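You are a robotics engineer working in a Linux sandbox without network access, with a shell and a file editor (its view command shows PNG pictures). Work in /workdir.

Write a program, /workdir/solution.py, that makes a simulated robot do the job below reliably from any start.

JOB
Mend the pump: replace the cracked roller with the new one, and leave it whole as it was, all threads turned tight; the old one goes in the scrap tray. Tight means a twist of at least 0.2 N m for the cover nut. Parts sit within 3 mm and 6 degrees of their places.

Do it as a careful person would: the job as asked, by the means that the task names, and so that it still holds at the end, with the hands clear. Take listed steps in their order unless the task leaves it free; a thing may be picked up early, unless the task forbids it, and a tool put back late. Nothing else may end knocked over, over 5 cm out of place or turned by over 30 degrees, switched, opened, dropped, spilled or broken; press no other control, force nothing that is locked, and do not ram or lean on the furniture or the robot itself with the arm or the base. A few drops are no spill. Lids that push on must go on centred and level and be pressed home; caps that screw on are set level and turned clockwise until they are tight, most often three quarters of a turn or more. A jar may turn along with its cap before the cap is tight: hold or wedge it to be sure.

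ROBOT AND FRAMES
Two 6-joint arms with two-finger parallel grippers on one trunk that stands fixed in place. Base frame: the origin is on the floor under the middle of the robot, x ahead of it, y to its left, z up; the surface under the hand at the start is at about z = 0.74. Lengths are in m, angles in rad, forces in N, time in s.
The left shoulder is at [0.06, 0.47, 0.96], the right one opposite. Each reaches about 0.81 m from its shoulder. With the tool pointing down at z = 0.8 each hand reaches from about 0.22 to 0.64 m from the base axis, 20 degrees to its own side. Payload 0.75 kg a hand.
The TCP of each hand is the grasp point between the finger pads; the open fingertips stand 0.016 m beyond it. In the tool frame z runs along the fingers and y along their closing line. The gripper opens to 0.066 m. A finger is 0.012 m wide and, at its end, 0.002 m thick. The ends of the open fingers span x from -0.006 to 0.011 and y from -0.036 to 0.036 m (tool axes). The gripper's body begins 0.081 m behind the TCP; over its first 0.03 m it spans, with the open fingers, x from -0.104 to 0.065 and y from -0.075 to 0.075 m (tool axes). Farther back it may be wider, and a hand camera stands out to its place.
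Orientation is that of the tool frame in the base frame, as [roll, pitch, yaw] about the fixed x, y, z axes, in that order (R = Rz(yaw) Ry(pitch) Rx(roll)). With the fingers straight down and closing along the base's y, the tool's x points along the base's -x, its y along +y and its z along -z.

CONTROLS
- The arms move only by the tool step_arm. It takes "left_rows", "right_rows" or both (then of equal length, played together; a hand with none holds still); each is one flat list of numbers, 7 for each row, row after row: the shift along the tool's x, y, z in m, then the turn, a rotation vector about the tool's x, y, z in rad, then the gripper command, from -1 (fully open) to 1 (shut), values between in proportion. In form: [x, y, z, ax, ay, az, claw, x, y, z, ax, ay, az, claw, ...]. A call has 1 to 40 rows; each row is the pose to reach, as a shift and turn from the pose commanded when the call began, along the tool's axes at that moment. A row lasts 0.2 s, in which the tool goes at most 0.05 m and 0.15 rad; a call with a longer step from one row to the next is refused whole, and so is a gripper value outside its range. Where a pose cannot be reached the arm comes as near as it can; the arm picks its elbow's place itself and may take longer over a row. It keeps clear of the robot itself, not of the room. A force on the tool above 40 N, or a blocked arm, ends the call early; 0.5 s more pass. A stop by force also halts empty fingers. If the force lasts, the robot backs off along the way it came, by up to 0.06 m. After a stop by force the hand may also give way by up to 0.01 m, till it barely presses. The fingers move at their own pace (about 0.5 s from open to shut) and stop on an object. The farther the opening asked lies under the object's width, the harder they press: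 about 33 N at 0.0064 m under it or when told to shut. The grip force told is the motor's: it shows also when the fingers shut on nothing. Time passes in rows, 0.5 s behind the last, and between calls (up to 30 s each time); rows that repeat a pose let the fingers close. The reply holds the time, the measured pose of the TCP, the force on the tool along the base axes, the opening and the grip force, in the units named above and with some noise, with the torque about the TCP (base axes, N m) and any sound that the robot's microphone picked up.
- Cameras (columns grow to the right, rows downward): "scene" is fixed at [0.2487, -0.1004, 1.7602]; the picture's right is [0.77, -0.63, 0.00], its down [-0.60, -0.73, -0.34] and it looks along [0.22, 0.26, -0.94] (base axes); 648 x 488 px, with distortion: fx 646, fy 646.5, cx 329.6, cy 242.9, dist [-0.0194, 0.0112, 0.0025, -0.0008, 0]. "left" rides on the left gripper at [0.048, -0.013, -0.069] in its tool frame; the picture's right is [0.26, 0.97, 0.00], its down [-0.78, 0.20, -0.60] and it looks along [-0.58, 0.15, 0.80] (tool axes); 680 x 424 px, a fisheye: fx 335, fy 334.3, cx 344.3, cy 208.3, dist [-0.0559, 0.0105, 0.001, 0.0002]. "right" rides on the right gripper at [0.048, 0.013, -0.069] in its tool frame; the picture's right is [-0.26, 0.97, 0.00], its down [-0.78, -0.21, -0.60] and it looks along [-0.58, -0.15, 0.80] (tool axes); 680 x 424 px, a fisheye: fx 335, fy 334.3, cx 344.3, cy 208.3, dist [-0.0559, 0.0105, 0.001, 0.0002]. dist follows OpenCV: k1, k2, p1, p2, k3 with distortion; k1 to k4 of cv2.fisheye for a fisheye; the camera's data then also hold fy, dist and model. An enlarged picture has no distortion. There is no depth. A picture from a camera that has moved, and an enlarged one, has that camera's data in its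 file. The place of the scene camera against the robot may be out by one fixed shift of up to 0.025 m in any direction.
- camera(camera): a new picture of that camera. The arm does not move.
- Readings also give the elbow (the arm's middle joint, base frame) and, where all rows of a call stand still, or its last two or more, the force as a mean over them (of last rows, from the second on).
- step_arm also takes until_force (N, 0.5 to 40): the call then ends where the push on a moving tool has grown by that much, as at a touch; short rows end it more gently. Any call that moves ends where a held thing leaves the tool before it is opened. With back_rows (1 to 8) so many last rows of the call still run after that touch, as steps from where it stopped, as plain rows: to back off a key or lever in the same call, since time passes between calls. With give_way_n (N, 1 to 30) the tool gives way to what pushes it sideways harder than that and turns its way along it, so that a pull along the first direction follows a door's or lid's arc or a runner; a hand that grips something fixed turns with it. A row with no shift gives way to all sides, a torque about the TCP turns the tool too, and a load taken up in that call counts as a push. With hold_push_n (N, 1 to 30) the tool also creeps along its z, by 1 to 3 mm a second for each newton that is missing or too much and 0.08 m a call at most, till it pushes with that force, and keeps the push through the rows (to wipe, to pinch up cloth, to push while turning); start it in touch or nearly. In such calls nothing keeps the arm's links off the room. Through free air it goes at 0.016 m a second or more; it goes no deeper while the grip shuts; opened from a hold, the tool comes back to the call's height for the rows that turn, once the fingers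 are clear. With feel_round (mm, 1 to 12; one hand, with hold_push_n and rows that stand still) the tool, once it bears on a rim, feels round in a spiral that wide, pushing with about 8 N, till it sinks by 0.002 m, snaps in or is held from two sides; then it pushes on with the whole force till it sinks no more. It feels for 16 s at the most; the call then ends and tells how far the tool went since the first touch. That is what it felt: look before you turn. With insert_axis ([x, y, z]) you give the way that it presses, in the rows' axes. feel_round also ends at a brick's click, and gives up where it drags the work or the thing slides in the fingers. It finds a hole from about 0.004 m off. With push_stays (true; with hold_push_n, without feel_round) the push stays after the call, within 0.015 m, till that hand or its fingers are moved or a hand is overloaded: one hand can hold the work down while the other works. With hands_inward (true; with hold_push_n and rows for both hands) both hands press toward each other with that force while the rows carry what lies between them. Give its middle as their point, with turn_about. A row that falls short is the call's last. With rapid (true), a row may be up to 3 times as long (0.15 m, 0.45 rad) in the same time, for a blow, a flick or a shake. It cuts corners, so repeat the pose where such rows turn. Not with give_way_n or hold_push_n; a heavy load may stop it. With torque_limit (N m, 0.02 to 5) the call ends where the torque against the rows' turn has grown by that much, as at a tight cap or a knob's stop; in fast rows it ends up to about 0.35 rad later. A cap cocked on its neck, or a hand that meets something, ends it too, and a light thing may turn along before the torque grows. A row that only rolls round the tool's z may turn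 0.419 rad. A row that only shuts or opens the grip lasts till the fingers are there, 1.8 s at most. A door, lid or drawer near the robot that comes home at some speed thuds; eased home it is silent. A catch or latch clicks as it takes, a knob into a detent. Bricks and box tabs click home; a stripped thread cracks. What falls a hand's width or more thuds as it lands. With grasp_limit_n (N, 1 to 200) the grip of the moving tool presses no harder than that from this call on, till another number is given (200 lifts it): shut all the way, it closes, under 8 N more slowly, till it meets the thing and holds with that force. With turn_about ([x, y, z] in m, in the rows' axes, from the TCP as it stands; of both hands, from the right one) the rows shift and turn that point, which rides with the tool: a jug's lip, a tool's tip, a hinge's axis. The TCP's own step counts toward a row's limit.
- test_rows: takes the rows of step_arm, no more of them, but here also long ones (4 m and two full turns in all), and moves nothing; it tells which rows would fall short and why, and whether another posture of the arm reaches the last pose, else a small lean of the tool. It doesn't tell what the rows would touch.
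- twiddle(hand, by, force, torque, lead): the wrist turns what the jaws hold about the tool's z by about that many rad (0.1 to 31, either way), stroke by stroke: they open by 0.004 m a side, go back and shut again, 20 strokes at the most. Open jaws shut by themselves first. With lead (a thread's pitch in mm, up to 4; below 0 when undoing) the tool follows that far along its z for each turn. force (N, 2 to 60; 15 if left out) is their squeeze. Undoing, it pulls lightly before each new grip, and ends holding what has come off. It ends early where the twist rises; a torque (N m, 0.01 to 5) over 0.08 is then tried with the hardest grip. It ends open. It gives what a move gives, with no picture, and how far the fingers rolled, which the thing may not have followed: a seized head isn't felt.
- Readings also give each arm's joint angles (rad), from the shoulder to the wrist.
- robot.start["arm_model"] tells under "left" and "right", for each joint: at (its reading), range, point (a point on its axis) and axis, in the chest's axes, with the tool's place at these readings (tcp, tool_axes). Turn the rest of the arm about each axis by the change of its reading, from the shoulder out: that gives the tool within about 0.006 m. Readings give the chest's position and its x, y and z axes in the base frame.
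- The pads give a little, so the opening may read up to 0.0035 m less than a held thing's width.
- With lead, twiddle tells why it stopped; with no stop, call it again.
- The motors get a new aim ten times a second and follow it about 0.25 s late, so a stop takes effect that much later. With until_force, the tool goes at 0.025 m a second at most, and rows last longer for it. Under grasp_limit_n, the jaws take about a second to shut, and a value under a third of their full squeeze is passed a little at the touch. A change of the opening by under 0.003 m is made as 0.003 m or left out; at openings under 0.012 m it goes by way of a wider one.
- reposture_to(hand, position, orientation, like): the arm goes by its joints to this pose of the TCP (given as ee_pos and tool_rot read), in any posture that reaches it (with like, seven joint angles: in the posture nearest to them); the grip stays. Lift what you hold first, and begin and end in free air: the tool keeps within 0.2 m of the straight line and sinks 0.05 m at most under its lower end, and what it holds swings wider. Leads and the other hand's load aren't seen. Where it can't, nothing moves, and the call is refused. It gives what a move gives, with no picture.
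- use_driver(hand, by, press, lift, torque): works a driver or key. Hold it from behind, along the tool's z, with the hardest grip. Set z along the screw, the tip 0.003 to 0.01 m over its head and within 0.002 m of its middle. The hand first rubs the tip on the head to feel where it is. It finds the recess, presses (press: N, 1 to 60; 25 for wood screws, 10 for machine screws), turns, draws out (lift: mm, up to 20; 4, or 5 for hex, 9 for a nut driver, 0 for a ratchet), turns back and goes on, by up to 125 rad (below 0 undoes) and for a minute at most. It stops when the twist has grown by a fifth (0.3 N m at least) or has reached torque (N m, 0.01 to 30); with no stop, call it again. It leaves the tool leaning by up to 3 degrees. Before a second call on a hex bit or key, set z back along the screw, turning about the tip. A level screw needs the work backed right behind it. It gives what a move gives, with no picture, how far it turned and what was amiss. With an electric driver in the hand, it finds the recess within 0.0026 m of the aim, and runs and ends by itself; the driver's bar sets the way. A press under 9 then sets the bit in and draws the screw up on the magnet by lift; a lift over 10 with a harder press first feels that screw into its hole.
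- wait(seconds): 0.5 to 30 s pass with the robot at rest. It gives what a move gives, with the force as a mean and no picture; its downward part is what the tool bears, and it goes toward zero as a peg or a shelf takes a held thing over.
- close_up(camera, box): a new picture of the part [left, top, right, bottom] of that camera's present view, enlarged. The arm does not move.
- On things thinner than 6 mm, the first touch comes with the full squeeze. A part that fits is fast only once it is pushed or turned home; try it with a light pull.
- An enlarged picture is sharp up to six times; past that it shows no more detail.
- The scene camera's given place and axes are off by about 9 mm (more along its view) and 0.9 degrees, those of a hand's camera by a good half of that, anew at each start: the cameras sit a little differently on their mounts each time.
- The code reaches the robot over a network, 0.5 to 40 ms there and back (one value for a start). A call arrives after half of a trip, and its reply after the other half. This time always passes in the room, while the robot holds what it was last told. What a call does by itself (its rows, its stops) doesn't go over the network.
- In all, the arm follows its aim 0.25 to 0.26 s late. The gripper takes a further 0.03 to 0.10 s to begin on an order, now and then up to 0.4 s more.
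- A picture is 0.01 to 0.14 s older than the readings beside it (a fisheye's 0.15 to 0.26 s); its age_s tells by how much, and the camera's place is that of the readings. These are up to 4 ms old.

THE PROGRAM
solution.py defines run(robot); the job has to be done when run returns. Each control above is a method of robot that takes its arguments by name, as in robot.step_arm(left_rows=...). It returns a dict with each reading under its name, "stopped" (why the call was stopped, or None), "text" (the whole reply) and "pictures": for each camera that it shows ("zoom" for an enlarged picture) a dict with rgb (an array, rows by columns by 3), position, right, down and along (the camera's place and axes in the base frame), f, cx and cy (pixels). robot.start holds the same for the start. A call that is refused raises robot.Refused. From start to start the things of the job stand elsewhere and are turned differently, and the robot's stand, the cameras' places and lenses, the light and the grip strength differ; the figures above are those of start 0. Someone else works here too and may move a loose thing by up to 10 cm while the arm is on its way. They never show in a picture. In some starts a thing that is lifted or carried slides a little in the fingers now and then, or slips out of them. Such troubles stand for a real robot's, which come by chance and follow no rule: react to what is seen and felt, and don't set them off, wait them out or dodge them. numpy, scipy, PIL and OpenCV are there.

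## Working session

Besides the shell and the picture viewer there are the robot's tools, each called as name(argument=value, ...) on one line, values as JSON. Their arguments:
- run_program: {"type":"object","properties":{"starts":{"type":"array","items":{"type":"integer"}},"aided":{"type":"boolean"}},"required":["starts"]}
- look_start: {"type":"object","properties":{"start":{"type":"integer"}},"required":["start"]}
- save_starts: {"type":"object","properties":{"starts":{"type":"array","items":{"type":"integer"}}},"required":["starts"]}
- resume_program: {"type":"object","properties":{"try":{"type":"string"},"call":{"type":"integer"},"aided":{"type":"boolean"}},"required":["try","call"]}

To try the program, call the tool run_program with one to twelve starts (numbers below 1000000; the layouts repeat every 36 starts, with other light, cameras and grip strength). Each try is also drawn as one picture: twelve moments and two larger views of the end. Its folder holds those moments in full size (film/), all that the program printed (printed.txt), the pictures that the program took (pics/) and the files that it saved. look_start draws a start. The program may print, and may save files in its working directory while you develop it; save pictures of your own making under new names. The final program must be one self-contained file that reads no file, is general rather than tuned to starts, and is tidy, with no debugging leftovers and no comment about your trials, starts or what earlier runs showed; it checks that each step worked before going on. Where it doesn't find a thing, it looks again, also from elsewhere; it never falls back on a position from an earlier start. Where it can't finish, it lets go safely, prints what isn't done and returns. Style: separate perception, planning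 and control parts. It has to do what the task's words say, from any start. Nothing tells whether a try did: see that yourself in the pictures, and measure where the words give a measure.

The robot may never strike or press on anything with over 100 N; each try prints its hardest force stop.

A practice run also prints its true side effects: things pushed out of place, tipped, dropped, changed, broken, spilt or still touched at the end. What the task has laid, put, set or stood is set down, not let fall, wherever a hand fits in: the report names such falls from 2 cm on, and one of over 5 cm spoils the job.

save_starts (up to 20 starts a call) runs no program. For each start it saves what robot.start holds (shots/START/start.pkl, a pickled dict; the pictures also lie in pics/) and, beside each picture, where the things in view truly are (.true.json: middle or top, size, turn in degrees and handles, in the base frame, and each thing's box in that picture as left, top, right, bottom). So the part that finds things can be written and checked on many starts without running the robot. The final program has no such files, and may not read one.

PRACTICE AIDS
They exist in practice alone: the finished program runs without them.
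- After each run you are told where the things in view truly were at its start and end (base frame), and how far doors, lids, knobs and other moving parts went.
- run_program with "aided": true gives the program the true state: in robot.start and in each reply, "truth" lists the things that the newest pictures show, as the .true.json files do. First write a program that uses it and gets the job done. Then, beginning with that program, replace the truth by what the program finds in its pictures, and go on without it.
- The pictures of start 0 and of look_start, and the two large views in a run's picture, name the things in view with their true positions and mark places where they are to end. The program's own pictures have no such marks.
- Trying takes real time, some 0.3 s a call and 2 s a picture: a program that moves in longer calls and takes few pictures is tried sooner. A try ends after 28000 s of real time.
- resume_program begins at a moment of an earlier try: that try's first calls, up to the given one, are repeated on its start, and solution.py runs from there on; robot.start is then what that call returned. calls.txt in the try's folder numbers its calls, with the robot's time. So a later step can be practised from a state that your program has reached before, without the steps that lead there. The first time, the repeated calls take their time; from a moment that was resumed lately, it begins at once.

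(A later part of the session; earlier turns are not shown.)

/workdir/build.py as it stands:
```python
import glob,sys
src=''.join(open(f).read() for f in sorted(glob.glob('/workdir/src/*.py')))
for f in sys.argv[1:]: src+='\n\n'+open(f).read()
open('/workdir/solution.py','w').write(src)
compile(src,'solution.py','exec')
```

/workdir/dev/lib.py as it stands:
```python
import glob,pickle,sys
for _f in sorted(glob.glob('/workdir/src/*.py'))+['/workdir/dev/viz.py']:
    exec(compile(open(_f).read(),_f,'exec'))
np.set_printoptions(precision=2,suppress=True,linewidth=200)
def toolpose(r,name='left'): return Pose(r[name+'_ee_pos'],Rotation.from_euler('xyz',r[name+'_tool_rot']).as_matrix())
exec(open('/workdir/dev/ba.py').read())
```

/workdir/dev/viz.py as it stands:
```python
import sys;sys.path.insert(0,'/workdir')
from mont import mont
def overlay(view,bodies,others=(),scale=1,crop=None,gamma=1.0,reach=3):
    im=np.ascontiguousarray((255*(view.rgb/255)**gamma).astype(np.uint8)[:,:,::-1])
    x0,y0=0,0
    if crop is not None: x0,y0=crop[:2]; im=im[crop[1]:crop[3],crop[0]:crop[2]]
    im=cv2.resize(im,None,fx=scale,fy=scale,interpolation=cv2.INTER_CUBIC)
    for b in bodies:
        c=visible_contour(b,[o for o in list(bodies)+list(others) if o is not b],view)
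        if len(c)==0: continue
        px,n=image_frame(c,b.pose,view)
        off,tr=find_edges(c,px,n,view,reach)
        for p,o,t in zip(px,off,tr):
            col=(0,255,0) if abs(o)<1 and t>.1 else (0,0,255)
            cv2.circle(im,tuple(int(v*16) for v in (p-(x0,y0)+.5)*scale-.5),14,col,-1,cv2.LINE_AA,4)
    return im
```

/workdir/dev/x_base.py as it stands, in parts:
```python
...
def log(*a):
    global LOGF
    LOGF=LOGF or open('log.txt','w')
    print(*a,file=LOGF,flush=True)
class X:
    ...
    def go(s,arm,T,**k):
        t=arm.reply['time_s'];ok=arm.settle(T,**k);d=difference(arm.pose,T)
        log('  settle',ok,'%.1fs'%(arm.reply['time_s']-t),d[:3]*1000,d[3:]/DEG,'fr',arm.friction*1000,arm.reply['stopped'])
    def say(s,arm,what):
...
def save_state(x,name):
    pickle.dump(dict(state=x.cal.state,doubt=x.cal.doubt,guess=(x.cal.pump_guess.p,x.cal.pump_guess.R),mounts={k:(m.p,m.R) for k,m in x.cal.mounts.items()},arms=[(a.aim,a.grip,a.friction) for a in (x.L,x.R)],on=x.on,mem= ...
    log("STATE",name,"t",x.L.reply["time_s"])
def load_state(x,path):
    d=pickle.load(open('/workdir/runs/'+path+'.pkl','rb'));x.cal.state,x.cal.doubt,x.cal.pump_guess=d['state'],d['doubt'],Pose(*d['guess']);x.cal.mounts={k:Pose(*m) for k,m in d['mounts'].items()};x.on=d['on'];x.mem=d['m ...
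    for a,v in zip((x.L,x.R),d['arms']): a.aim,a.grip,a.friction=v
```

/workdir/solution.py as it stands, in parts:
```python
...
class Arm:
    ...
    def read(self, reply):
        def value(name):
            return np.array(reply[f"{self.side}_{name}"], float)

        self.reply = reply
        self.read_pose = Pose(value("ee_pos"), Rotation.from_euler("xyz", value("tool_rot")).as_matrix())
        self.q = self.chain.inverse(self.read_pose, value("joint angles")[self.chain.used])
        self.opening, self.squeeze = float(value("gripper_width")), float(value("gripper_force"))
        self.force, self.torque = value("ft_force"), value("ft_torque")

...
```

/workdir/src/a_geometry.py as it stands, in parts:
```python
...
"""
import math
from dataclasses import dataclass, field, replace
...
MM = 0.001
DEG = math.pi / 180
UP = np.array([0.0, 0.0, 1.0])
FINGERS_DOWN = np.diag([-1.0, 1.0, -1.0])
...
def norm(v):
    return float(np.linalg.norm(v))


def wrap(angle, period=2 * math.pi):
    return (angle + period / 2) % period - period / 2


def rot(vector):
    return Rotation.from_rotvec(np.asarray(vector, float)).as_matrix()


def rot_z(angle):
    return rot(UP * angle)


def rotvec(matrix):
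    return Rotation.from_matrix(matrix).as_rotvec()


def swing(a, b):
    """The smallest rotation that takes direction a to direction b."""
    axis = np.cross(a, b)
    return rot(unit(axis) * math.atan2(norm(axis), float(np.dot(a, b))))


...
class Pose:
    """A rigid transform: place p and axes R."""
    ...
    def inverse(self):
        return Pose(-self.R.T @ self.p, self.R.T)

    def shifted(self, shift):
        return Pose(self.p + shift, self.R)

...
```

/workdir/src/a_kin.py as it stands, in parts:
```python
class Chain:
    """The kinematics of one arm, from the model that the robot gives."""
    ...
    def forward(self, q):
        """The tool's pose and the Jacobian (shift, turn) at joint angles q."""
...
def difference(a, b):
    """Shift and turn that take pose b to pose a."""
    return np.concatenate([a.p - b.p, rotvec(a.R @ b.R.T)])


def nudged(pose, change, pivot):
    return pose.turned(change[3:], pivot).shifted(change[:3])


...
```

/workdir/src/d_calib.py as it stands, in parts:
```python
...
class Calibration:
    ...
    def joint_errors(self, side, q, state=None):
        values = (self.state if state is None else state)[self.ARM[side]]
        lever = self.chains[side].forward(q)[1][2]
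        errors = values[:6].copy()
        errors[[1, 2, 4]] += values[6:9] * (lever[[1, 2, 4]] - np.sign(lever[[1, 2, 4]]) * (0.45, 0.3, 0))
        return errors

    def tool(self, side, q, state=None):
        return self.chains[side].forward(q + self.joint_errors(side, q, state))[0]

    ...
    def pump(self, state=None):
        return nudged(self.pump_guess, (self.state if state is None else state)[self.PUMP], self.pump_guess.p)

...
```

View /workdir/m.png

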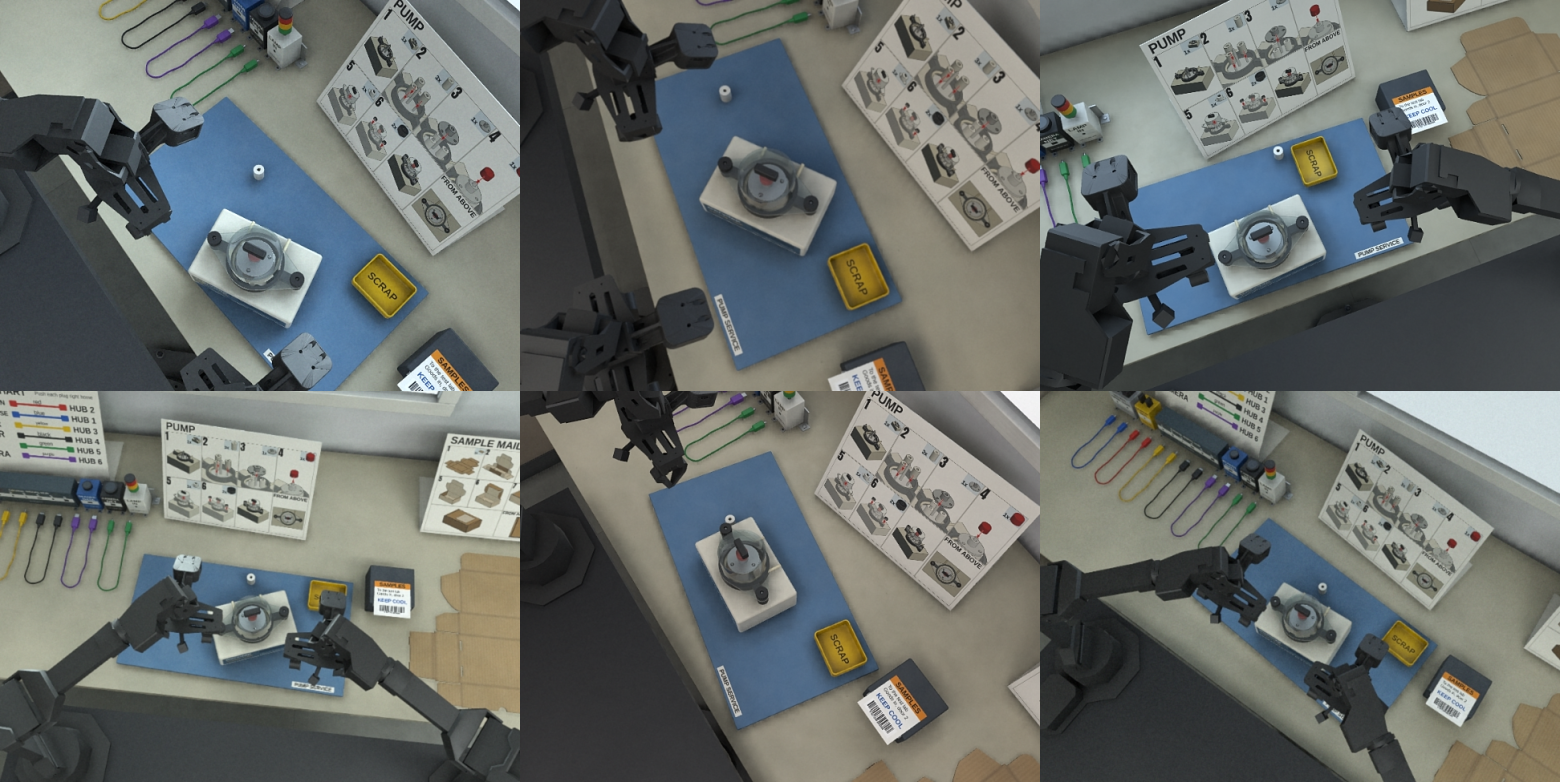

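```bash
cd /workdir
cat > src/g_arm.py <<'EOF'


# ============================================================================ control: one arm

FULL_OPENING = 0.066
SHUT = 0.0


class Arm:
    """Moves one hand to true poses, making up for the sag and the friction of its joints."""
    FRICTION = np.array([2.0, 11.0, 6.0, 2.5, 2.0, 3.0]) * 1e-3
    JERK = np.array([0.7, 1.5, 1.3, 2.5, 2.2, 3.0]) * 1e-3

    def __init__(self, robot, side, calibration):
        self.robot, self.side, self.calibration = robot, side, calibration
        self.chain = calibration.chains[side]
        self.friction, self.sag, self.ways = self.FRICTION.copy(), np.zeros(6), np.zeros(6)
        self.grip = FULL_OPENING
        self.read(robot.start)
        self.aim = self.q.copy()

    def read(self, reply):
        def value(name):
            return np.array(reply[f"{self.side}_{name}"], float)

        self.reply = reply
        self.read_pose = Pose(value("ee_pos"), Rotation.from_euler("xyz", value("tool_rot")).as_matrix())
        self.angles = value("joint angles")[self.chain.used]
        self.q = self.chain.inverse(self.read_pose, self.angles)
        self.opening, self.squeeze = float(value("gripper_width")), float(value("gripper_force"))
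        self.force, self.torque = value("ft_force"), value("ft_torque")

    @property
    def pose(self):
        return self.calibration.tool(self.side, self.q)

    def joints_for(self, pose, near=None):
        """The joint readings at which the tool truly has this pose."""
        near = self.q if near is None else near
        true = self.chain.inverse(pose, near + self.calibration.joint_errors(self.side, near))
        return true - self.calibration.joint_errors(self.side, true)

    def send(self, aims, grips=None, **options):
        """Play joint aims as rows. After an early stop the aim is where the arm rests."""
        origin = self.chain.forward(self.aim)[0].inverse()
        grips = [self.grip] * len(aims) if grips is None else grips
        rows = []
        for aim, grip in zip(aims, grips):
            step = origin @ self.chain.forward(aim)[0]
            rows += [*step.p, *rotvec(step.R), np.clip(1 - 2 * grip / FULL_OPENING, -1, 1)]
        reply = self.robot.step_arm(**{f"{self.side}_rows": [round(float(x), 6) for x in rows]}, **options)
        self.read(reply)
        self.aim, self.grip = (self.q if reply["stopped"] else aims[-1]).copy(), grips[-1]
        return reply

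    def line(self, target, step, start=None, turn_step=0.11):
        """Joint readings along a straight line to the target, eased in and out."""
        start, q = start or self.pose, self.q
        change = difference(target, start)
        count = max(1, math.ceil(max(norm(change[:3]) / step, norm(change[3:]) / turn_step)))
        weights = np.ones(count) if count < 3 else np.concatenate([[0.5], np.ones(count - 1), [0.5]])
        path = []
        for part in np.cumsum(weights) / weights.sum():
            q = self.joints_for(nudged(start, change * part, start.p), q)
            path.append(q)
        return path

    def against_friction(self, path, least=1e-3):
        """Aims that lead each joint by its friction the way that it has to go, and those ways."""
        at, aim, ways, aims = self.q, self.aim, np.zeros(6), []
        for q in path:
            going = (np.abs(q - at) > least) | ((q - at) * ways > 0)
            ways, at = np.where(going, np.sign(q - at), ways), np.where(going, q, at)
            aim = np.where(going, at + self.sag + ways * self.friction, aim)
            aims.append(aim)
        return aims, ways

    def follow(self, path, rest=1, least=1e-3):
        """Go along a path through free air, and learn from where each joint comes to rest."""
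        q, angles = self.q, self.angles
        aims, ways = self.against_friction(path, least)
        aims = aims + aims[-1:] * rest
        for first in range(0, len(aims), 40):
            if self.send(aims[first:first + 40])["stopped"]:
                return False
        if rest:
            small = np.abs(path[-1] - q).max() < 0.05
            short = (path[-1] - (q + self.angles - angles if small else self.q)) * (ways != 0)
            turned = small & (ways * self.ways < 0)
            self.sag = self.sag + np.where(turned, 0.5, 0.85 if small else 0.6) * short
            self.friction = np.clip(self.friction + 0.35 * turned * short * ways, 0.5 * self.FRICTION, 2 * self.FRICTION)
        self.ways = np.where(ways != 0, ways, self.ways)
        return True

    def move(self, target, step=0.03, rest=2):
        return self.follow(self.line(target, step), rest)

    def settle(self, target, within=0.45 * MM, height=1.0 * MM, turn=0.7 * DEG, tries=6):
        """Go to a pose, then correct it with as few of the jerky joints as will do."""
        if np.abs(self.joints_for(target) - self.q).max() > 0.03 and not self.move(target, 0.02):
            return False
        scale = 1 / np.array([within, within, height, turn, turn, turn])
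        for _ in range(tries):
            miss = difference(target, self.pose) * scale
            if max(norm(miss[:2]), abs(miss[2]), norm(miss[3:])) < 1:
                return True
            slopes = self.chain.forward(self.q)[1] * scale[:, None]
            choices = []
            for chosen in itertools.product((0, 1), repeat=6):
                used = slopes * chosen
                change = np.linalg.solve(used.T @ used + np.eye(6) * 100, used.T @ miss)
                choices.append((np.sum((miss - used @ change) ** 2) + 0.25 * np.sum((used * self.JERK) ** 2), change))
            if not self.follow([self.q + min(choices[1:], key=lambda choice: choice[0])[1]], least=1e-4):
                return False
        return False

    def set_grip(self, opening, rows=1, **options):
        return self.send([self.aim] * rows, [opening] * rows, **options)
EOF
sed -i 's/^import math$/import itertools\nimport math/' src/a_geometry.py
python3 - <<'EOF'
s=open('/workdir/dev/x_base.py').read()
s=s.replace("t=arm.reply['time_s'];ok=arm.settle(T,**k);d=difference(arm.pose,T)","t=arm.reply['time_s'];ok=arm.settle(T,**k);d=difference(arm.pose,T)")
s=s.replace("'fr',arm.friction*1000,","'fr',(arm.friction*1000).round(1),'sag',(arm.sag*1000).round(1),")
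s=s.replace("(a.aim,a.grip,a.friction) for","(a.aim,a.grip,a.friction,a.sag,a.ways) for")
s=s.replace("for a,v in zip((x.L,x.R),d['arms']): a.aim,a.grip,a.friction=v","for a,v in zip((x.L,x.R),d['arms']):\n        a.aim,a.grip=v[:2]\n        if len(v)>3: a.friction,a.sag,a.ways=v[2:]")
open('/workdir/dev/x_base.py','w').write(s)
EOF
cat > dev/x6.py <<'EOF'
def experiment(x):
    load_state(x,'010_start0/held');L=x.L
    log(L.chain.range)
    P=x.cal.pump();rng=np.random.default_rng(1)
    for k in range(14):
        T=x.at(P,rng.uniform(-82,82),rng.uniform(-60,60),rng.uniform(200,230),rng.uniform(0,180)) if k%2==0 else T.shifted(rng.normal(size=3)*.002)
        if k%2==0: L.move(T,rest=2);d=difference(L.pose,T);log('move',d[:3]*1000,d[3:]/DEG)
        x.go(L,T)
EOF
python3 build.py dev/x_base.py dev/x6.py
```

```text
(no output)
```

resume_program(try="010_start0", call=167)

```text
start 0: the program ran to its end; ended at 315 s after 2 calls; force stops 0; side effects: none; picture: runs/013_start0/film.png
truly, at the start (base frame, m): pump drive middle [0.398, 0.117, 0.821], turned -95.0 degrees; roller middle [0.555, 0.234, 0.765], turned 161.0 degrees; roller middle [0.409, 0.094, 0.847], turned -95.0 degrees; roller plate middle [0.398, 0.117, 0.872], turned -95.0 degrees; pump cover middle [0.398, 0.117, 0.884], turned -95.0 degrees; shaft cap middle [0.398, 0.117, 0.891], turned -95.0 degrees; cover nut middle [0.406, 0.198, 0.858], turned -95.0 degrees; cover nut middle [0.391, 0.035, 0.858], turned -95.0 degrees; cracked roller middle [0.373, 0.119, 0.847], turned -95.0 degrees; scrap top [0.528, -0.071, 0.754], turned -92.0 degrees; blue kit board middle [0.435, 0.162, 0.745], turned -92.0 degrees; sample label middle [0.536, -0.235, 0.815],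 turned -90.0 degrees; scrap tray middle [0.528, -0.071, 0.763], turned -92.0 degrees; brown mailer left inner wall middle [0.415, -0.331, 0.741], turned to 0.0 degrees (shut 90.0, open 0.0); label feeder middle [0.571, -0.235, 0.777], turned -90.0 degrees
truly, at the end (base frame, m): pump drive middle [0.399, 0.116, 0.821], turned -95.0 degrees; roller middle [0.555, 0.234, 0.765], turned 161.0 degrees; roller middle [0.409, 0.094, 0.847], turned -95.0 degrees; roller middle [0.413, 0.137, 0.847], turned -95.0 degrees; roller plate middle [0.399, 0.116, 0.872], turned -95.0 degrees; pump cover middle [0.399, 0.116, 0.884], turned -95.0 degrees; shaft cap middle [0.399, 0.116, 0.891], turned -95.0 degrees; cover nut middle [0.406, 0.198, 0.864], turned 15.0 degrees; cover nut middle [0.391, 0.035, 0.858], turned -95.0 degrees; cracked roller middle [0.374, 0.119, 0.847], turned -95.0 degrees; scrap top [0.528, -0.071, 0.754], turned -92.0 degrees; blue kit board middle [0.435, 0.162, 0.745], turned -92.0 degrees; scrap tray middle [0.528, -0.071, 0.763], turned -92.0 degrees; brown mailer left front ear middle [0.318, -0.405, 0.741], turned to -0.0 degrees (shut 90.0, open 0.0); brown mailer left wall top middle [0.415, -0.365, 0.741], turned to 0.0 degrees (shut 90.0, open 0.0); brown mailer left inner wall middle [0.415, -0.331, 0.741], turned to 0.0 degrees (shut 90.0, open 0.0)
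truly, parts that move: brown mailer left inner wall turns from 90 (shut) to 0 (open) degrees: 0 at the start, 0 to 0 on the way, 0 at the end; brown mailer left front ear turns from 90 (shut) to 0 (open) degrees: -0 at the start, -0 to -0 on the way, -0 at the end; brown mailer left wall top turns from 90 (shut) to 0 (open) degrees: 0 at the start, 0 to 0 on the way, 0 at the end
```

```bash
cd /workdir; cat runs/013_start0/log.txt | sed 's/  */ /g'
```

```text
[[-3.05 3.05]
 [-1.82 1.22]
 [ 0.03 3.11]
 [-3.05 3.05]
 [-1.83 2.2 ]
 [-3.05 3.05]]
move [-20.5 37.2 -18.17] [ 0.51 -0.22 70.91]
Traceback (most recent call last):
 File "solution.py", line 764, in run
 try: experiment(X(robot))
 ~~~~~~~~~~^^^^^^^^^^
 File "solution.py", line 784, in experiment
 x.go(L,T)
 ~~~~^^^^^
 File "solution.py", line 750, in go
 t=arm.reply['time_s'];ok=arm.settle(T,**k);d=difference(arm.pose,T)
 ~~~~~~~~~~^^^^^^^
 File "solution.py", line 683, in settle
 if np.abs(self.joints_for(target) - self.q).max() > 0.03 and not self.move(target, 0.02):
 ~~~~~~~~~^^^^^^^^^^^^^^
 File "solution.py", line 679, in move
 return self.follow(self.line(target, step), rest)
 ~~~~~~~~~~~^^^^^^^^^^^^^^^^^^^^^^^^^^^^^^^
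 File "solution.py", line 667, in follow
 if self.send(aims[first:first + 40])["stopped"]:
 ~~~~~~~~~^^^^^^^^^^^^^^^^^^^^^^^^
 File "solution.py", line 634, in send
 reply = self.robot.step_arm(**{f"{self.side}_rows": [round(float(x), 6) for x in rows]}, **options)
Refused: row 1 steps farther than a row can; nothing moved
```

```bash
cd /workdir; tail -3 runs/013_start0/calls.txt | cut -c1-600; python3 - <<'EOF'
exec(open('dev/lib.py').read())
st=pickle.load(open('shots/0/start.pkl','rb'))
C=Chain(st['arm_model']['left'],Pose([0,0,.96]))
q=np.array(st['left_joint angles'])[C.used]
P=Pose([.398,.117,.75],rot_z(-95*DEG))
for yaw in (90,45,0,-30,90,135,180,210):
    q=C.inverse(P@Pose([0,0,.2],rot_z(yaw*DEG)@FINGERS_DOWN),q);print(yaw,q)
rng=np.random.default_rng(1);print(rng.uniform(-82,82),rng.uniform(-60,60),rng.uniform(200,230),rng.uniform(0,180))
EOF
```

```text
166 310.8 s close_up
167 310.9 s camera
168 314.6 s step_arm
90 [0.81 0.49 1.25 0.   1.41 0.72]
45 [ 0.81  0.49  1.25  0.    1.41 -0.07]
0 [ 0.81  0.49  1.25 -0.    1.41 -0.85]
-30 [ 0.81  0.49  1.25 -0.    1.41 -1.38]
90 [0.81 0.49 1.25 0.   1.41 0.72]
135 [0.81 0.49 1.25 0.   1.41 1.5 ]
180 [0.81 0.49 1.25 0.   1.41 2.29]
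210 [0.81 0.49 1.25 0.   1.41 2.81]
1.9387464508421033 54.05564355911224 204.324788381589 170.7569004847039
```

```bash
cd /workdir; ls runs/013_start0; cat runs/013_start0/printed.txt | head; cat > dev/x6.py <<'EOF'
def experiment(x):
    load_state(x,'010_start0/held');L=x.L
    P=x.cal.pump();rng=np.random.default_rng(1)
    L.move(L.pose.shifted(UP*.05))
    for k in range(14):
        T=x.at(P,rng.uniform(-82,82),rng.uniform(-60,60),rng.uniform(200,230),rng.uniform(0,180)) if k%2==0 else T.shifted(rng.normal(size=3)*.002)
        if k%2==0: 
            L.move(T,rest=2);d=difference(L.pose,T);log('move',d[:3]*1000,d[3:]/DEG)
            if norm(d[:3])>.01: log(L.reply['stopped'],L.reply['text']);return
        x.go(L,T)
EOF
python3 build.py dev/x_base.py dev/x6.py
```

```text
calls.txt
film
film.png
log.txt
pics
printed.txt
rec.pkl
solution.py
```

resume_program(try="010_start0", call=167)

```text
start 0: the program ran to its end; ended at 316 s after 2 calls; force stops 0; side effects: none; picture: runs/014_start0/film.png
truly, at the start (base frame, m): pump drive middle [0.398, 0.117, 0.821], turned -95.0 degrees; roller middle [0.555, 0.234, 0.765], turned 161.0 degrees; roller middle [0.409, 0.094, 0.847], turned -95.0 degrees; roller plate middle [0.398, 0.117, 0.872], turned -95.0 degrees; pump cover middle [0.398, 0.117, 0.884], turned -95.0 degrees; shaft cap middle [0.398, 0.117, 0.891], turned -95.0 degrees; cover nut middle [0.406, 0.198, 0.858], turned -95.0 degrees; cover nut middle [0.391, 0.035, 0.858], turned -95.0 degrees; cracked roller middle [0.373, 0.119, 0.847], turned -95.0 degrees; scrap top [0.528, -0.071, 0.754], turned -92.0 degrees; blue kit board middle [0.435, 0.162, 0.745], turned -92.0 degrees; sample label middle [0.536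, -0.235, 0.815], turned -90.0 degrees; scrap tray middle [0.528, -0.071, 0.763], turned -92.0 degrees; brown mailer left inner wall middle [0.415, -0.331, 0.741], turned to 0.0 degrees (shut 90.0, open 0.0); label feeder middle [0.571, -0.235, 0.777], turned -90.0 degrees
truly, at the end (base frame, m): pump drive middle [0.399, 0.116, 0.821], turned -95.0 degrees; roller middle [0.555, 0.234, 0.765], turned 161.0 degrees; roller middle [0.409, 0.094, 0.847], turned -95.0 degrees; roller middle [0.413, 0.137, 0.847], turned -95.0 degrees; roller plate middle [0.399, 0.116, 0.872], turned -95.0 degrees; pump cover middle [0.399, 0.116, 0.884], turned -95.0 degrees; shaft cap middle [0.399, 0.116, 0.891], turned -95.0 degrees; cover nut middle [0.406, 0.198, 0.864], turned 15.0 degrees; cover nut middle [0.391, 0.035, 0.858], turned -95.0 degrees; cracked roller middle [0.374, 0.119, 0.847], turned -95.0 degrees; scrap top [0.528, -0.071, 0.754], turned -92.0 degrees; blue kit board middle [0.435, 0.162, 0.745], turned -92.0 degrees; scrap tray middle [0.528, -0.071, 0.763], turned -92.0 degrees; brown mailer left front ear middle [0.318, -0.405, 0.741], turned to -0.0 degrees (shut 90.0, open 0.0); brown mailer left wall top middle [0.415, -0.365, 0.741], turned to 0.0 degrees (shut 90.0, open 0.0); brown mailer left inner wall middle [0.415, -0.331, 0.741], turned to 0.0 degrees (shut 90.0, open 0.0)
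truly, parts that move: brown mailer left inner wall turns from 90 (shut) to 0 (open) degrees: 0 at the start, 0 to 0 on the way, 0 at the end; brown mailer left front ear turns from 90 (shut) to 0 (open) degrees: -0 at the start, -0 to -0 on the way, -0 at the end; brown mailer left wall top turns from 90 (shut) to 0 (open) degrees: 0 at the start, 0 to 0 on the way, 0 at the end
```

```bash
cd /workdir; cat runs/014_start0/log.txt | sed 's/  */ /g'
```

```text
move [-20.55 38.34 3.18] [ 0.34 -0.29 71.02]
None time_s: 316.0
left_ee_pos: [0.4318, 0.1527, 0.9586]
left_tool_rot: [3.115, 0.039, -0.604]
left_ft_force: [-4.1, 3.6, -0.8]
left_ft_torque: [-0.09, -0.07, -0.04]
left_gripper_width: 0.0307
left_gripper_force: 0.0
left_joint angles: [0.695, 0.508, 0.0, 1.18, 0.03, 1.489, -3.054]
left_elbow: [0.2121, 0.343, 1.1931]
left hand out of reach, approached as far as the arm can: row 16 (row 16: joint 6 at its end (1 is at the shoulder); short by 0.003 m and 0.105 rad)
right_ee_pos: [0.2967, -0.3518, 1.0804]
right_tool_rot: [3.126, -0.005, -3.136]
right_ft_force: [0.1, 0.4, -0.4]
right_ft_torque: [-0.01, 0.0, 0.01]
right_gripper_width: 0.066
right_gripper_force: 0.1
right_joint angles: [0.45, -0.312, 0.0, 1.829, 0.017, 1.623, 0.447]
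right_elbow: [0.0279, -0.485, 1.264]
left joints allow a turn about the tool's z of: [0.0, -6.109]
chest position: [-0.0, 0.0, 0.96]
chest axes: [[1.0, 0.0, 0.0], [0.0, 1.0, 0.0], [0.0, 0.0, 1.0]]
```

```bash
cd /workdir; python3 - <<'EOF'
s=open('/workdir/src/g_arm.py').read()
old=s[s.index("    def line("):s.index("    def against_friction")]
new='''    def line(self, target, step):
        """Joint readings along a straight line to the target, eased in and out.

        The wrist rolls the way that stays inside its range.
        """
        start, q = self.pose, self.q
        tilt = rotvec(swing(start.axis, target.axis))
        tilted = Pose(target.p, rot(tilt) @ start.R)
        roll = wrap(self.joints_for(target)[5]) - self.joints_for(tilted)[5]
        count = max(1, math.ceil(max(norm(target.p - start.p) / step, math.hypot(norm(tilt), roll) / 0.13)))
        weights = np.ones(count) if count < 3 else np.concatenate([[0.5], np.ones(count - 1), [0.5]])
        path = []
        for part in np.cumsum(weights) / weights.sum():
            q = self.joints_for(Pose(start.p + part * (target.p - start.p), rot(part * tilt) @ start.R), q)
            path.append(q + part * roll * ROLL)
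        return path

'''
s=s.replace(old,new)
s=s.replace("SHUT = 0.0\n","SHUT = 0.0\nROLL = np.eye(6)[5]\n")
s=s.replace('''        self.read(reply)
        self.aim, self.grip = (self.q if reply["stopped"] else aims[-1]).copy(), grips[-1]
        return reply''','''        self.read(reply)
        self.stopped = reply["stopped"] or ("out of reach" if "out of reach" in reply["text"] else None)
        self.aim, self.grip = (self.q if self.stopped else aims[-1]).copy(), grips[-1]
        return not self.stopped''')
s=s.replace('if self.send(aims[first:first + 40])["stopped"]:','if not self.send(aims[first:first + 40]):')
s=s.replace("self.grip = FULL_OPENING\n","self.grip, self.stopped = FULL_OPENING, None\n")
s=s.replace("short = (path[-1] - (q + self.angles - angles if small else self.q)) * (ways != 0)","short = np.clip(path[-1] - (q + self.angles - angles if small else self.q), -0.02, 0.02) * (ways != 0)")
open('/workdir/src/g_arm.py','w').write(s)
EOF
python3 build.py dev/x_base.py dev/x6.py
```

```text
(no output)
```

resume_program(try="010_start0", call=167)

```text
start 0: the program ran to its end; ended at 399 s after 74 calls; force stops 0; side effects: none; picture: runs/015_start0/film.png
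truly, at the start (base frame, m): pump drive middle [0.398, 0.117, 0.821], turned -95.0 degrees; roller middle [0.555, 0.234, 0.765], turned 161.0 degrees; roller middle [0.409, 0.094, 0.847], turned -95.0 degrees; roller plate middle [0.398, 0.117, 0.872], turned -95.0 degrees; pump cover middle [0.398, 0.117, 0.884], turned -95.0 degrees; shaft cap middle [0.398, 0.117, 0.891], turned -95.0 degrees; cover nut middle [0.406, 0.198, 0.858], turned -95.0 degrees; cover nut middle [0.391, 0.035, 0.858], turned -95.0 degrees; cracked roller middle [0.373, 0.119, 0.847], turned -95.0 degrees; scrap top [0.528, -0.071, 0.754], turned -92.0 degrees; blue kit board middle [0.435, 0.162, 0.745], turned -92.0 degrees; sample label middle [0.536, -0.235, 0.815], turned -90.0 degrees; scrap tray middle [0.528, -0.071, 0.763], turned -92.0 degrees; brown mailer left inner wall middle [0.415, -0.331, 0.741], turned to 0.0 degrees (shut 90.0, open 0.0); label feeder middle [0.571, -0.235, 0.777], turned -90.0 degrees
truly, at the end (base frame, m): pump drive middle [0.399, 0.116, 0.821], turned -95.0 degrees; roller middle [0.555, 0.234, 0.765], turned 161.0 degrees; roller middle [0.409, 0.094, 0.847], turned -95.0 degrees; roller middle [0.413, 0.137, 0.847], turned -95.0 degrees; roller plate middle [0.399, 0.116, 0.872], turned -95.0 degrees; pump cover middle [0.399, 0.116, 0.884], turned -95.0 degrees; shaft cap middle [0.399, 0.116, 0.891], turned -95.0 degrees; cover nut middle [0.406, 0.198, 0.864], turned 15.0 degrees; cover nut middle [0.391, 0.035, 0.858], turned -95.0 degrees; cracked roller middle [0.374, 0.119, 0.847], turned -95.0 degrees; scrap top [0.528, -0.071, 0.754], turned -92.0 degrees; blue kit board middle [0.435, 0.162, 0.745], turned -92.0 degrees; scrap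 tray middle [0.528, -0.071, 0.763], turned -92.0 degrees; brown mailer left front ear middle [0.318, -0.405, 0.741], turned to -0.0 degrees (shut 90.0, open 0.0); brown mailer left wall top middle [0.415, -0.365, 0.741], turned to 0.0 degrees (shut 90.0, open 0.0); brown mailer left inner wall middle [0.415, -0.331, 0.741], turned to 0.0 degrees (shut 90.0, open 0.0)
truly, parts that move: brown mailer left inner wall turns from 90 (shut) to 0 (open) degrees: 0 at the start, 0 to 0 on the way, 0 at the end; brown mailer left front ear turns from 90 (shut) to 0 (open) degrees: -0 at the start, -0 to -0 on the way, -0 at the end; brown mailer left wall top turns from 90 (shut) to 0 (open) degrees: 0 at the start, 0 to 0 on the way, 0 at the end
```

```bash
cd /workdir; cat runs/015_start0/log.txt | sed 's/  */ /g'
```

```text
move [0.28 0.62 0.13] [0.28 0.04 0.35]
 settle False 5.8s [ 1.56 -0.09 2.27] [ 0.08 -0.25 0.02] fr [ 3.1 12.8 6.5 2.5 2.4 4.2] sag [-1.6 -4.8 6.9 0. -1.4 -2.6] None
 settle False 5.6s [-0.72 -0.39 -0.98] [ 0.26 -0.07 -0.06] fr [ 2.3 13.8 5.8 2.5 2.4 5.6] sag [-1. -5.4 3.8 0. -0.2 -0.6] None
move [-0.35 0.29 1.65] [-0.22 -0.04 0.12]
 settle False 5.6s [-0.93 0.79 -0.8 ] [0.19 0.28 0.11] fr [ 2.7 13.7 6.3 2.5 1.8 3.1] sag [-3.4 -1.6 -3.2 -1.4 -1. -7.1] None
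 settle False 5.6s [ 0.83 0.44 -0.14] [-0.13 0.03 0.24] fr [ 2.4 14.1 4.6 2.5 1.8 5.1] sag [-0.2 -1.3 -3. -1.4 -1. -5.5] None
move [ 0.44 -1.49 2.97] [-0.13 -0.43 -0.31]
 settle False 5.6s [-0.31 0.64 -0.29] [ 0.23 -0.03 0.2 ] fr [ 2.4 13.2 5.4 2.5 1.8 5.6] sag [-5.3 -1.9 3.9 1. -2.5 -2.8] None
 settle False 5.6s [-0.07 -0.07 -0.59] [ 0.18 -0.14 -0.04] fr [ 3.7 13.1 5.4 2.5 4. 6. ] sag [-1.9 -0.1 1.7 1. -3.1 -4. ] None
move [-0.95 0.76 -0.97] [-0.09 0.04 -0.13]
 settle False 5.6s [-0.68 -0.45 0.22] [0.04 0.12 0.06] fr [ 3.8 12. 4.5 2.5 4. 6. ] sag [-1.4 0.7 -0.6 -0.2 1.4 -6.7] None
 settle True 1.9s [-0.19 -0.1 0.78] [-0. 0.06 0.33] fr [ 4. 12. 4.5 2.5 4. 6. ] sag [ -4.2 -1.3 2.6 -0.2 -0.3 -12.1] None
move [-1.76 2.26 -0.17] [-0.15 0.46 -0.29]
 settle True 0.9s [-0.11 0.42 0.06] [-0.27 0.2 -0.29] fr [ 4. 12. 4.5 2.5 4. 6. ] sag [-0.8 1.2 -1.8 -0.2 -0.5 -3.9] None
 settle False 5.6s [ 0.19 -0.15 -0.87] [ 0.09 -0.01 0.14] fr [ 3.2 15.3 5.6 3.4 4. 6. ] sag [-0.9 0.1 -2. -1.5 -4.9 -7.5] None
move [-0.34 -1.67 -0.45] [ 0.19 -0.27 -0.48]
 settle True 0.9s [ 0.19 -0.35 0.33] [ 0.19 -0.15 0.27] fr [ 3.4 16.1 6.7 3.4 4. 6. ] sag [-3.9 -3.9 3.6 1.5 -5.9 -8.4] None
 settle False 5.6s [-1.01 0.52 -1.23] [ 0.32 -0.06 -0.39] fr [ 4. 14.8 6. 3.4 2.9 6. ] sag [-4.6 -2.4 5.1 3.1 -3.9 -6.7] None
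move [0.98 2.44 0.7 ] [-0.19 -0.09 0.29]
 settle False 5.6s [ 0.78 -1.79 -0.77] [0.08 0.22 0.02] fr [ 3.9 12. 5.5 3.4 3.4 5.3] sag [-2.1 -0.8 -0.6 2.5 0.2 -3.9] None
 settle True 1.9s [ 0.13 -0.04 0.15] [ 0.04 0.23 -0.21] fr [ 4. 12.7 7.7 3.4 4. 5.1] sag [-1.2 -1.8 3.3 2.5 -2.4 -3.6] None
```

```bash
cd /workdir; cat > dev/x7.py <<'EOF'
def experiment(x):
    load_state(x,'010_start0/held');L=x.L
    P=x.cal.pump();rng=np.random.default_rng(1)
    L.move(L.pose.shifted(UP*.05))
    D=[]
    def st(a,n):
        L.send([a]*n);D.append((L.reply['time_s'],n,a.copy(),L.q.copy(),L.angles.copy(),L.read_pose.p.copy()))
    for T in (x.at(P,-30,0,200,20),x.at(P,82,0,200,170)):
        L.move(T,rest=3);q0=L.q.copy()
        for k in range(70):
            a=L.aim.copy();m=rng.random(6)<.5
            a[m]=(L.q+L.FRICTION*rng.choice([-1,1],6)*rng.uniform(.7,1.3,6)+rng.normal(size=6)*.003+(q0-L.q)*.3)[m]
            st(a,1+k%2)
            if k%5==0: st(a,1)
    pickle.dump(D,open('D.pkl','wb'))
EOF
python3 build.py dev/x_base.py dev/x7.py
```

```text
(no output)
```

resume_program(try="010_start0", call=167)

```text
start 0: the program ran to its end; ended at 457 s after 171 calls; force stops 0; side effects: none; picture: runs/016_start0/film.png
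truly, at the start (base frame, m): pump drive middle [0.398, 0.117, 0.821], turned -95.0 degrees; roller middle [0.555, 0.234, 0.765], turned 161.0 degrees; roller middle [0.409, 0.094, 0.847], turned -95.0 degrees; roller plate middle [0.398, 0.117, 0.872], turned -95.0 degrees; pump cover middle [0.398, 0.117, 0.884], turned -95.0 degrees; shaft cap middle [0.398, 0.117, 0.891], turned -95.0 degrees; cover nut middle [0.406, 0.198, 0.858], turned -95.0 degrees; cover nut middle [0.391, 0.035, 0.858], turned -95.0 degrees; cracked roller middle [0.373, 0.119, 0.847], turned -95.0 degrees; scrap top [0.528, -0.071, 0.754], turned -92.0 degrees; blue kit board middle [0.435, 0.162, 0.745], turned -92.0 degrees; sample label middle [0.536, -0.235, 0.815], turned -90.0 degrees; scrap tray middle [0.528, -0.071, 0.763], turned -92.0 degrees; brown mailer left inner wall middle [0.415, -0.331, 0.741], turned to 0.0 degrees (shut 90.0, open 0.0); label feeder middle [0.571, -0.235, 0.777], turned -90.0 degrees
truly, at the end (base frame, m): pump drive middle [0.399, 0.116, 0.821], turned -95.0 degrees; roller middle [0.555, 0.234, 0.765], turned 161.0 degrees; roller middle [0.409, 0.094, 0.847], turned -95.0 degrees; roller middle [0.413, 0.137, 0.847], turned -95.0 degrees; roller plate middle [0.399, 0.116, 0.872], turned -95.0 degrees; pump cover middle [0.399, 0.116, 0.884], turned -95.0 degrees; shaft cap middle [0.399, 0.116, 0.891], turned -95.0 degrees; cover nut middle [0.406, 0.198, 0.864], turned 15.0 degrees; cover nut middle [0.391, 0.035, 0.858], turned -95.0 degrees; cracked roller middle [0.374, 0.119, 0.847], turned -95.0 degrees; scrap top [0.528, -0.071, 0.754], turned -92.0 degrees; blue kit board middle [0.435, 0.162, 0.745], turned -92.0 degrees; scrap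 tray middle [0.528, -0.071, 0.763], turned -92.0 degrees; sample label middle [0.536, -0.235, 0.815], turned -90.0 degrees; brown mailer left front ear middle [0.318, -0.405, 0.741], turned to -0.0 degrees (shut 90.0, open 0.0); brown mailer left wall top middle [0.415, -0.365, 0.741], turned to 0.0 degrees (shut 90.0, open 0.0)
truly, parts that move: brown mailer left inner wall turns from 90 (shut) to 0 (open) degrees: 0 at the start, 0 to 0 on the way, 0 at the end; brown mailer left front ear turns from 90 (shut) to 0 (open) degrees: -0 at the start, -0 to -0 on the way, -0 at the end; brown mailer left wall top turns from 90 (shut) to 0 (open) degrees: 0 at the start, 0 to 0 on the way, 0 at the end
```

```bash
cd /workdir; cat runs/016_start0/log.txt; cat > dev/t8.py <<'EOF'
import pickle,numpy as np,cv2
D=pickle.load(open('/workdir/runs/016_start0/D.pkl','rb'))
A=np.array([d[2] for d in D])*1e3;Q=np.array([d[3] for d in D])*1e3;G=np.array([d[4] for d in D])*1e3
h=len(D)//2
im=np.full((6*150,1500,3),255,np.uint8)
for j in range(6):
  for half in (0,1):
    sl=slice(half*h,half*h+h);m=Q[sl,j].mean();sc=[7,2.2,3,6,6,6][j]
    for arr,col,off in((A,(0,0,255),m),(Q,(255,0,0),m),(G,(0,150,0),G[sl,j].mean())):
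        pts=np.column_stack([half*750+np.arange(h)*8.8+3,j*150+75-(arr[sl,j]-off)*sc]).astype(np.int32)
        if arr is A:
            for p in pts: cv2.circle(im,tuple(int(v) for v in p),2,col,-1)
        else: cv2.polylines(im,[pts],False,col,1,cv2.LINE_AA)
cv2.imwrite('/workdir/m.png',im)
print((Q-G)[:h].std(0),(Q-G)[:h].mean(0),(Q-G)[h:].mean(0))
EOF
python3 dev/t8.py
```

```text
[0.53286731 0.91313565 1.27381535 0.94337572 1.10922186 1.05345306] [-0.29963749  0.07643565  0.00210343  0.07543534  0.21961619 -0.51826721] [-0.25231744  0.39359487 -0.43100986  0.15889507  0.27435543  0.32402619]cat: runs/016_start0/log.txt: No such file or directory
```

View /workdir/m.png

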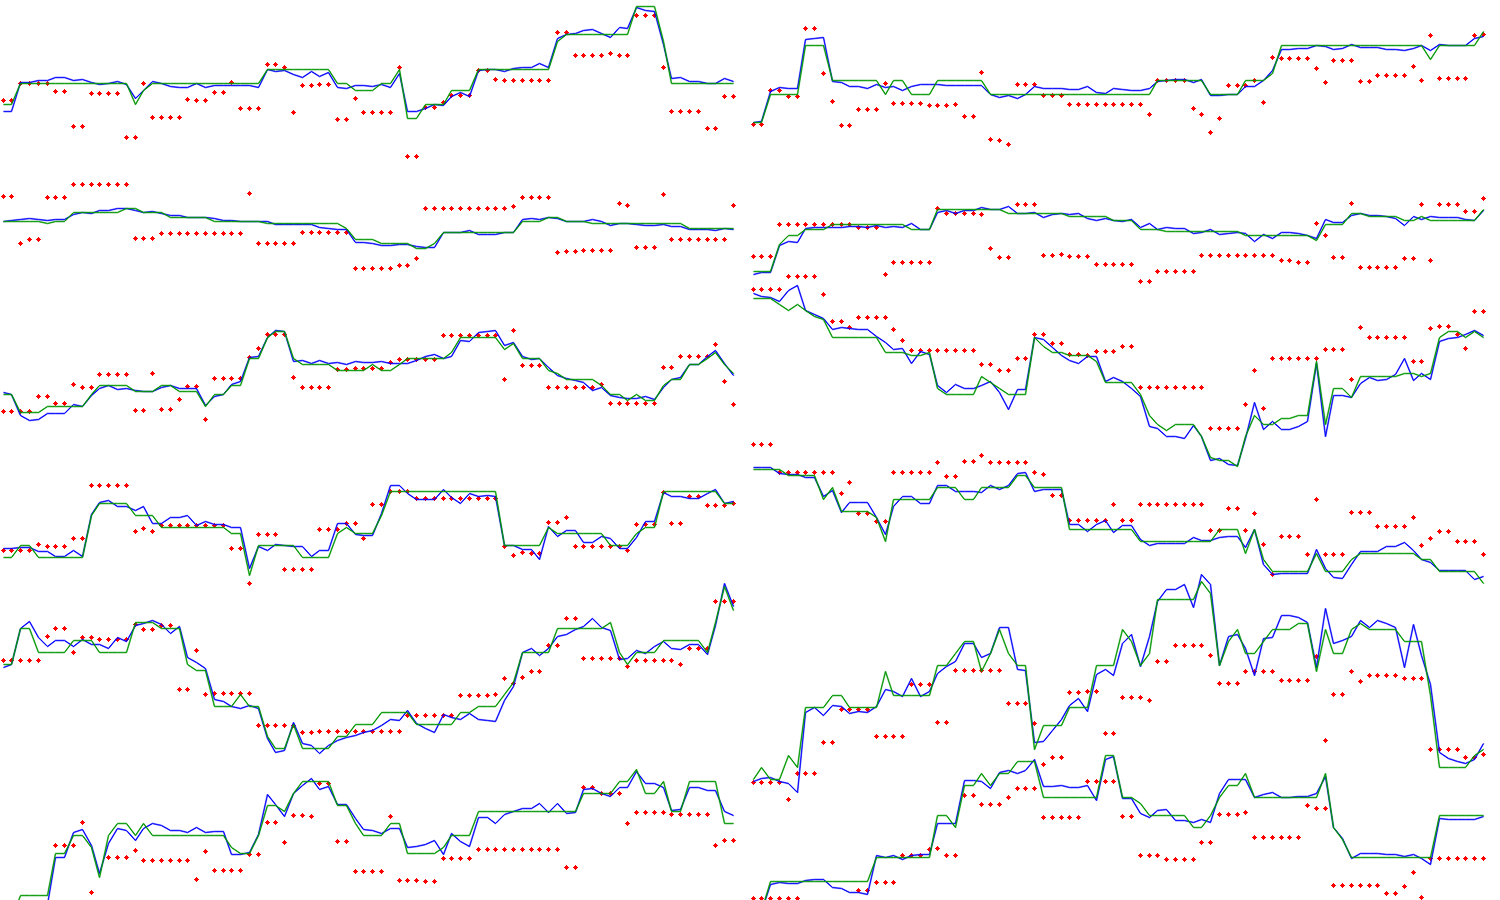

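```bash
cd /workdir; cat >> dev/t8.py <<'EOF'
np.set_printoptions(precision=1,suppress=True)
Qs=.5*(Q+G)
for half in (0,1):
  sl=slice(half*h,half*h+h);a,q,g=A[sl],Qs[sl],G[sl]
  for j in range(6):
    d=np.diff(g[:,j]);l=(a-q)[1:,j];da=np.diff(a[:,j]);st=np.abs(d)<.5
    up,dn=(d>1.5)&(da!=0),(d<-1.5)&(da!=0)
    print(half,j,'up n%d %.1f±%.1f'%(up.sum(),l[up].mean(),l[up].std()),'dn n%d %.1f±%.1f'%(dn.sum(),l[dn].mean(),l[dn].std()),'stuck',np.percentile(l[st],[2,15,85,98]),'moves w/o aim change: sd %.1f'%d[da==0].std(), 'same row sd %.1f'%d[(np.abs(np.diff(a,axis=0)).max(1)==0)].std())
print(np.unique(np.diff(np.unique(G[:,4].round()))))
EOF
python3 dev/t8.py 2>/dev/null
```

```text
[0.53286731 0.91313565 1.27381535 0.94337572 1.10922186 1.05345306] [-0.29963749  0.07643565  0.00210343  0.07543534  0.21961619 -0.51826721] [-0.25231744  0.39359487 -0.43100986  0.15889507  0.27435543  0.32402619]
0 0 up n9 0.0±0.7 dn n4 -4.8±0.9 stuck [-6.6 -4.8 -0.6  0.5] moves w/o aim change: sd 0.5 same row sd 0.2
0 1 up n2 11.8±1.4 dn n3 -10.3±3.7 stuck [-13.4 -10.6  11.4  13.2] moves w/o aim change: sd 1.0 same row sd 0.9
0 2 up n9 1.9±4.0 dn n13 -5.2±3.2 stuck [-8.1 -2.6  5.1  7.5] moves w/o aim change: sd 1.8 same row sd 0.9
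0 3 up n6 1.5±1.8 dn n5 -0.7±1.6 stuck [-4.7 -2.1  2.3  4.1] moves w/o aim change: sd 1.0 same row sd 0.8
0 4 up n8 0.6±2.7 dn n4 1.3±1.1 stuck [-6.  -3.   2.7  3.4] moves w/o aim change: sd 2.2 same row sd 0.7
0 5 up n9 -3.0±3.1 dn n7 -5.3±2.7 stuck [-9.5 -6.8 -0.3  1.5] moves w/o aim change: sd 1.6 same row sd 1.1
1 0 up n7 -1.1±2.1 dn n5 -2.3±3.6 stuck [-6.5 -4.9 -0.2  1.5] moves w/o aim change: sd 0.5 same row sd 0.0
1 1 up n6 3.7±4.9 dn n4 -12.8±11.9 stuck [-24.  -20.1   3.9   7.3] moves w/o aim change: sd 1.0 same row sd 0.0
1 2 up n7 8.1±5.2 dn n11 6.3±7.5 stuck [-0.1  2.4 13.4 21.3] moves w/o aim change: sd 4.0 same row sd 0.9
1 3 up n6 5.7±2.2 dn n11 3.5±2.0 stuck [-1.1  0.9  6.1  6.6] moves w/o aim change: sd 1.0 same row sd 0.0
1 4 up n10 -7.4±5.6 dn n10 -4.2±5.1 stuck [-10.9  -9.5   1.5   2.8] moves w/o aim change: sd 3.1 same row sd 0.9
1 5 up n7 -3.9±1.2 dn n4 -5.8±2.5 stuck [-6.9 -6.7 -0.3  2.3] moves w/o aim change: sd 1.8 same row sd 0.5
[  1.   2.   3.   4. 223.]
```

```bash
cd /workdir; python3 - <<'EOF'
s=open('/workdir/src/g_arm.py').read()
s=s.replace("FRICTION = np.array([2.0, 11.0, 6.0, 2.5, 2.0, 3.0]) * 1e-3","FRICTION = np.array([1.8, 10.0, 3.0, 1.0, 0.7, 1.2]) * 1e-3")
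old=s[s.index("        q, angles = self.q, self.angles\n"):s.index("    def move(")]
new='''        aims, ways = self.against_friction(path, least)
        aims = aims + aims[-1:] * rest
        for first in range(0, len(aims), 40):
            if not self.send(aims[first:first + 40]):
                return False
        if rest:
            self.sag = self.sag + 0.6 * np.clip(path[-1] - self.q, -0.02, 0.02) * (ways != 0)
        return True

'''
s=s.replace(old,new)
s=s.replace("self.friction, self.sag, self.ways = self.FRICTION.copy(), np.zeros(6), np.zeros(6)\n        self.grip, self.stopped = FULL_OPENING, None","self.sag, self.grip, self.stopped = np.zeros(6), FULL_OPENING, None")
s=s.replace("ways * self.friction","ways * self.FRICTION")
s=s.replace('''        self.angles = value("joint angles")[self.chain.used]
        self.q = self.chain.inverse(self.read_pose, self.angles)''','''        self.q = self.chain.inverse(self.read_pose, value("joint angles")[self.chain.used])''')
open('/workdir/src/g_arm.py','w').write(s)
s=open('/workdir/dev/x_base.py').read()
s=s.replace("'fr',(arm.friction*1000).round(1),","")
s=s.replace("(a.aim,a.grip,a.friction,a.sag,a.ways) for","(a.aim,a.grip,a.sag,0) for").replace("a.friction,a.sag,a.ways=v[2:]","a.sag=v[2]")
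open('/workdir/dev/x_base.py','w').write(s)
EOF
cat > dev/x6.py <<'EOF'
def experiment(x):
    load_state(x,'010_start0/held');L=x.L
    P=x.cal.pump();rng=np.random.default_rng(1)
    L.move(L.pose.shifted(UP*.05))
    for k in range(20):
        T=x.at(P,rng.uniform(-82,82),rng.uniform(-60,60),rng.uniform(200,230),rng.uniform(0,180)) if k%2==0 else T.shifted(rng.normal(size=3)*.002)
        if k%2==0: L.move(T,rest=2)
        E=[]
        for i in range(7):
            d=difference(L.pose,T);E.append('%.1f/%.1f'%(norm(d[:2])*1000,d[2]*1000))
            if L.settle(T,tries=1): break
        log(*E)
EOF
python3 build.py dev/x_base.py dev/x6.py
```

```text
(no output)
```

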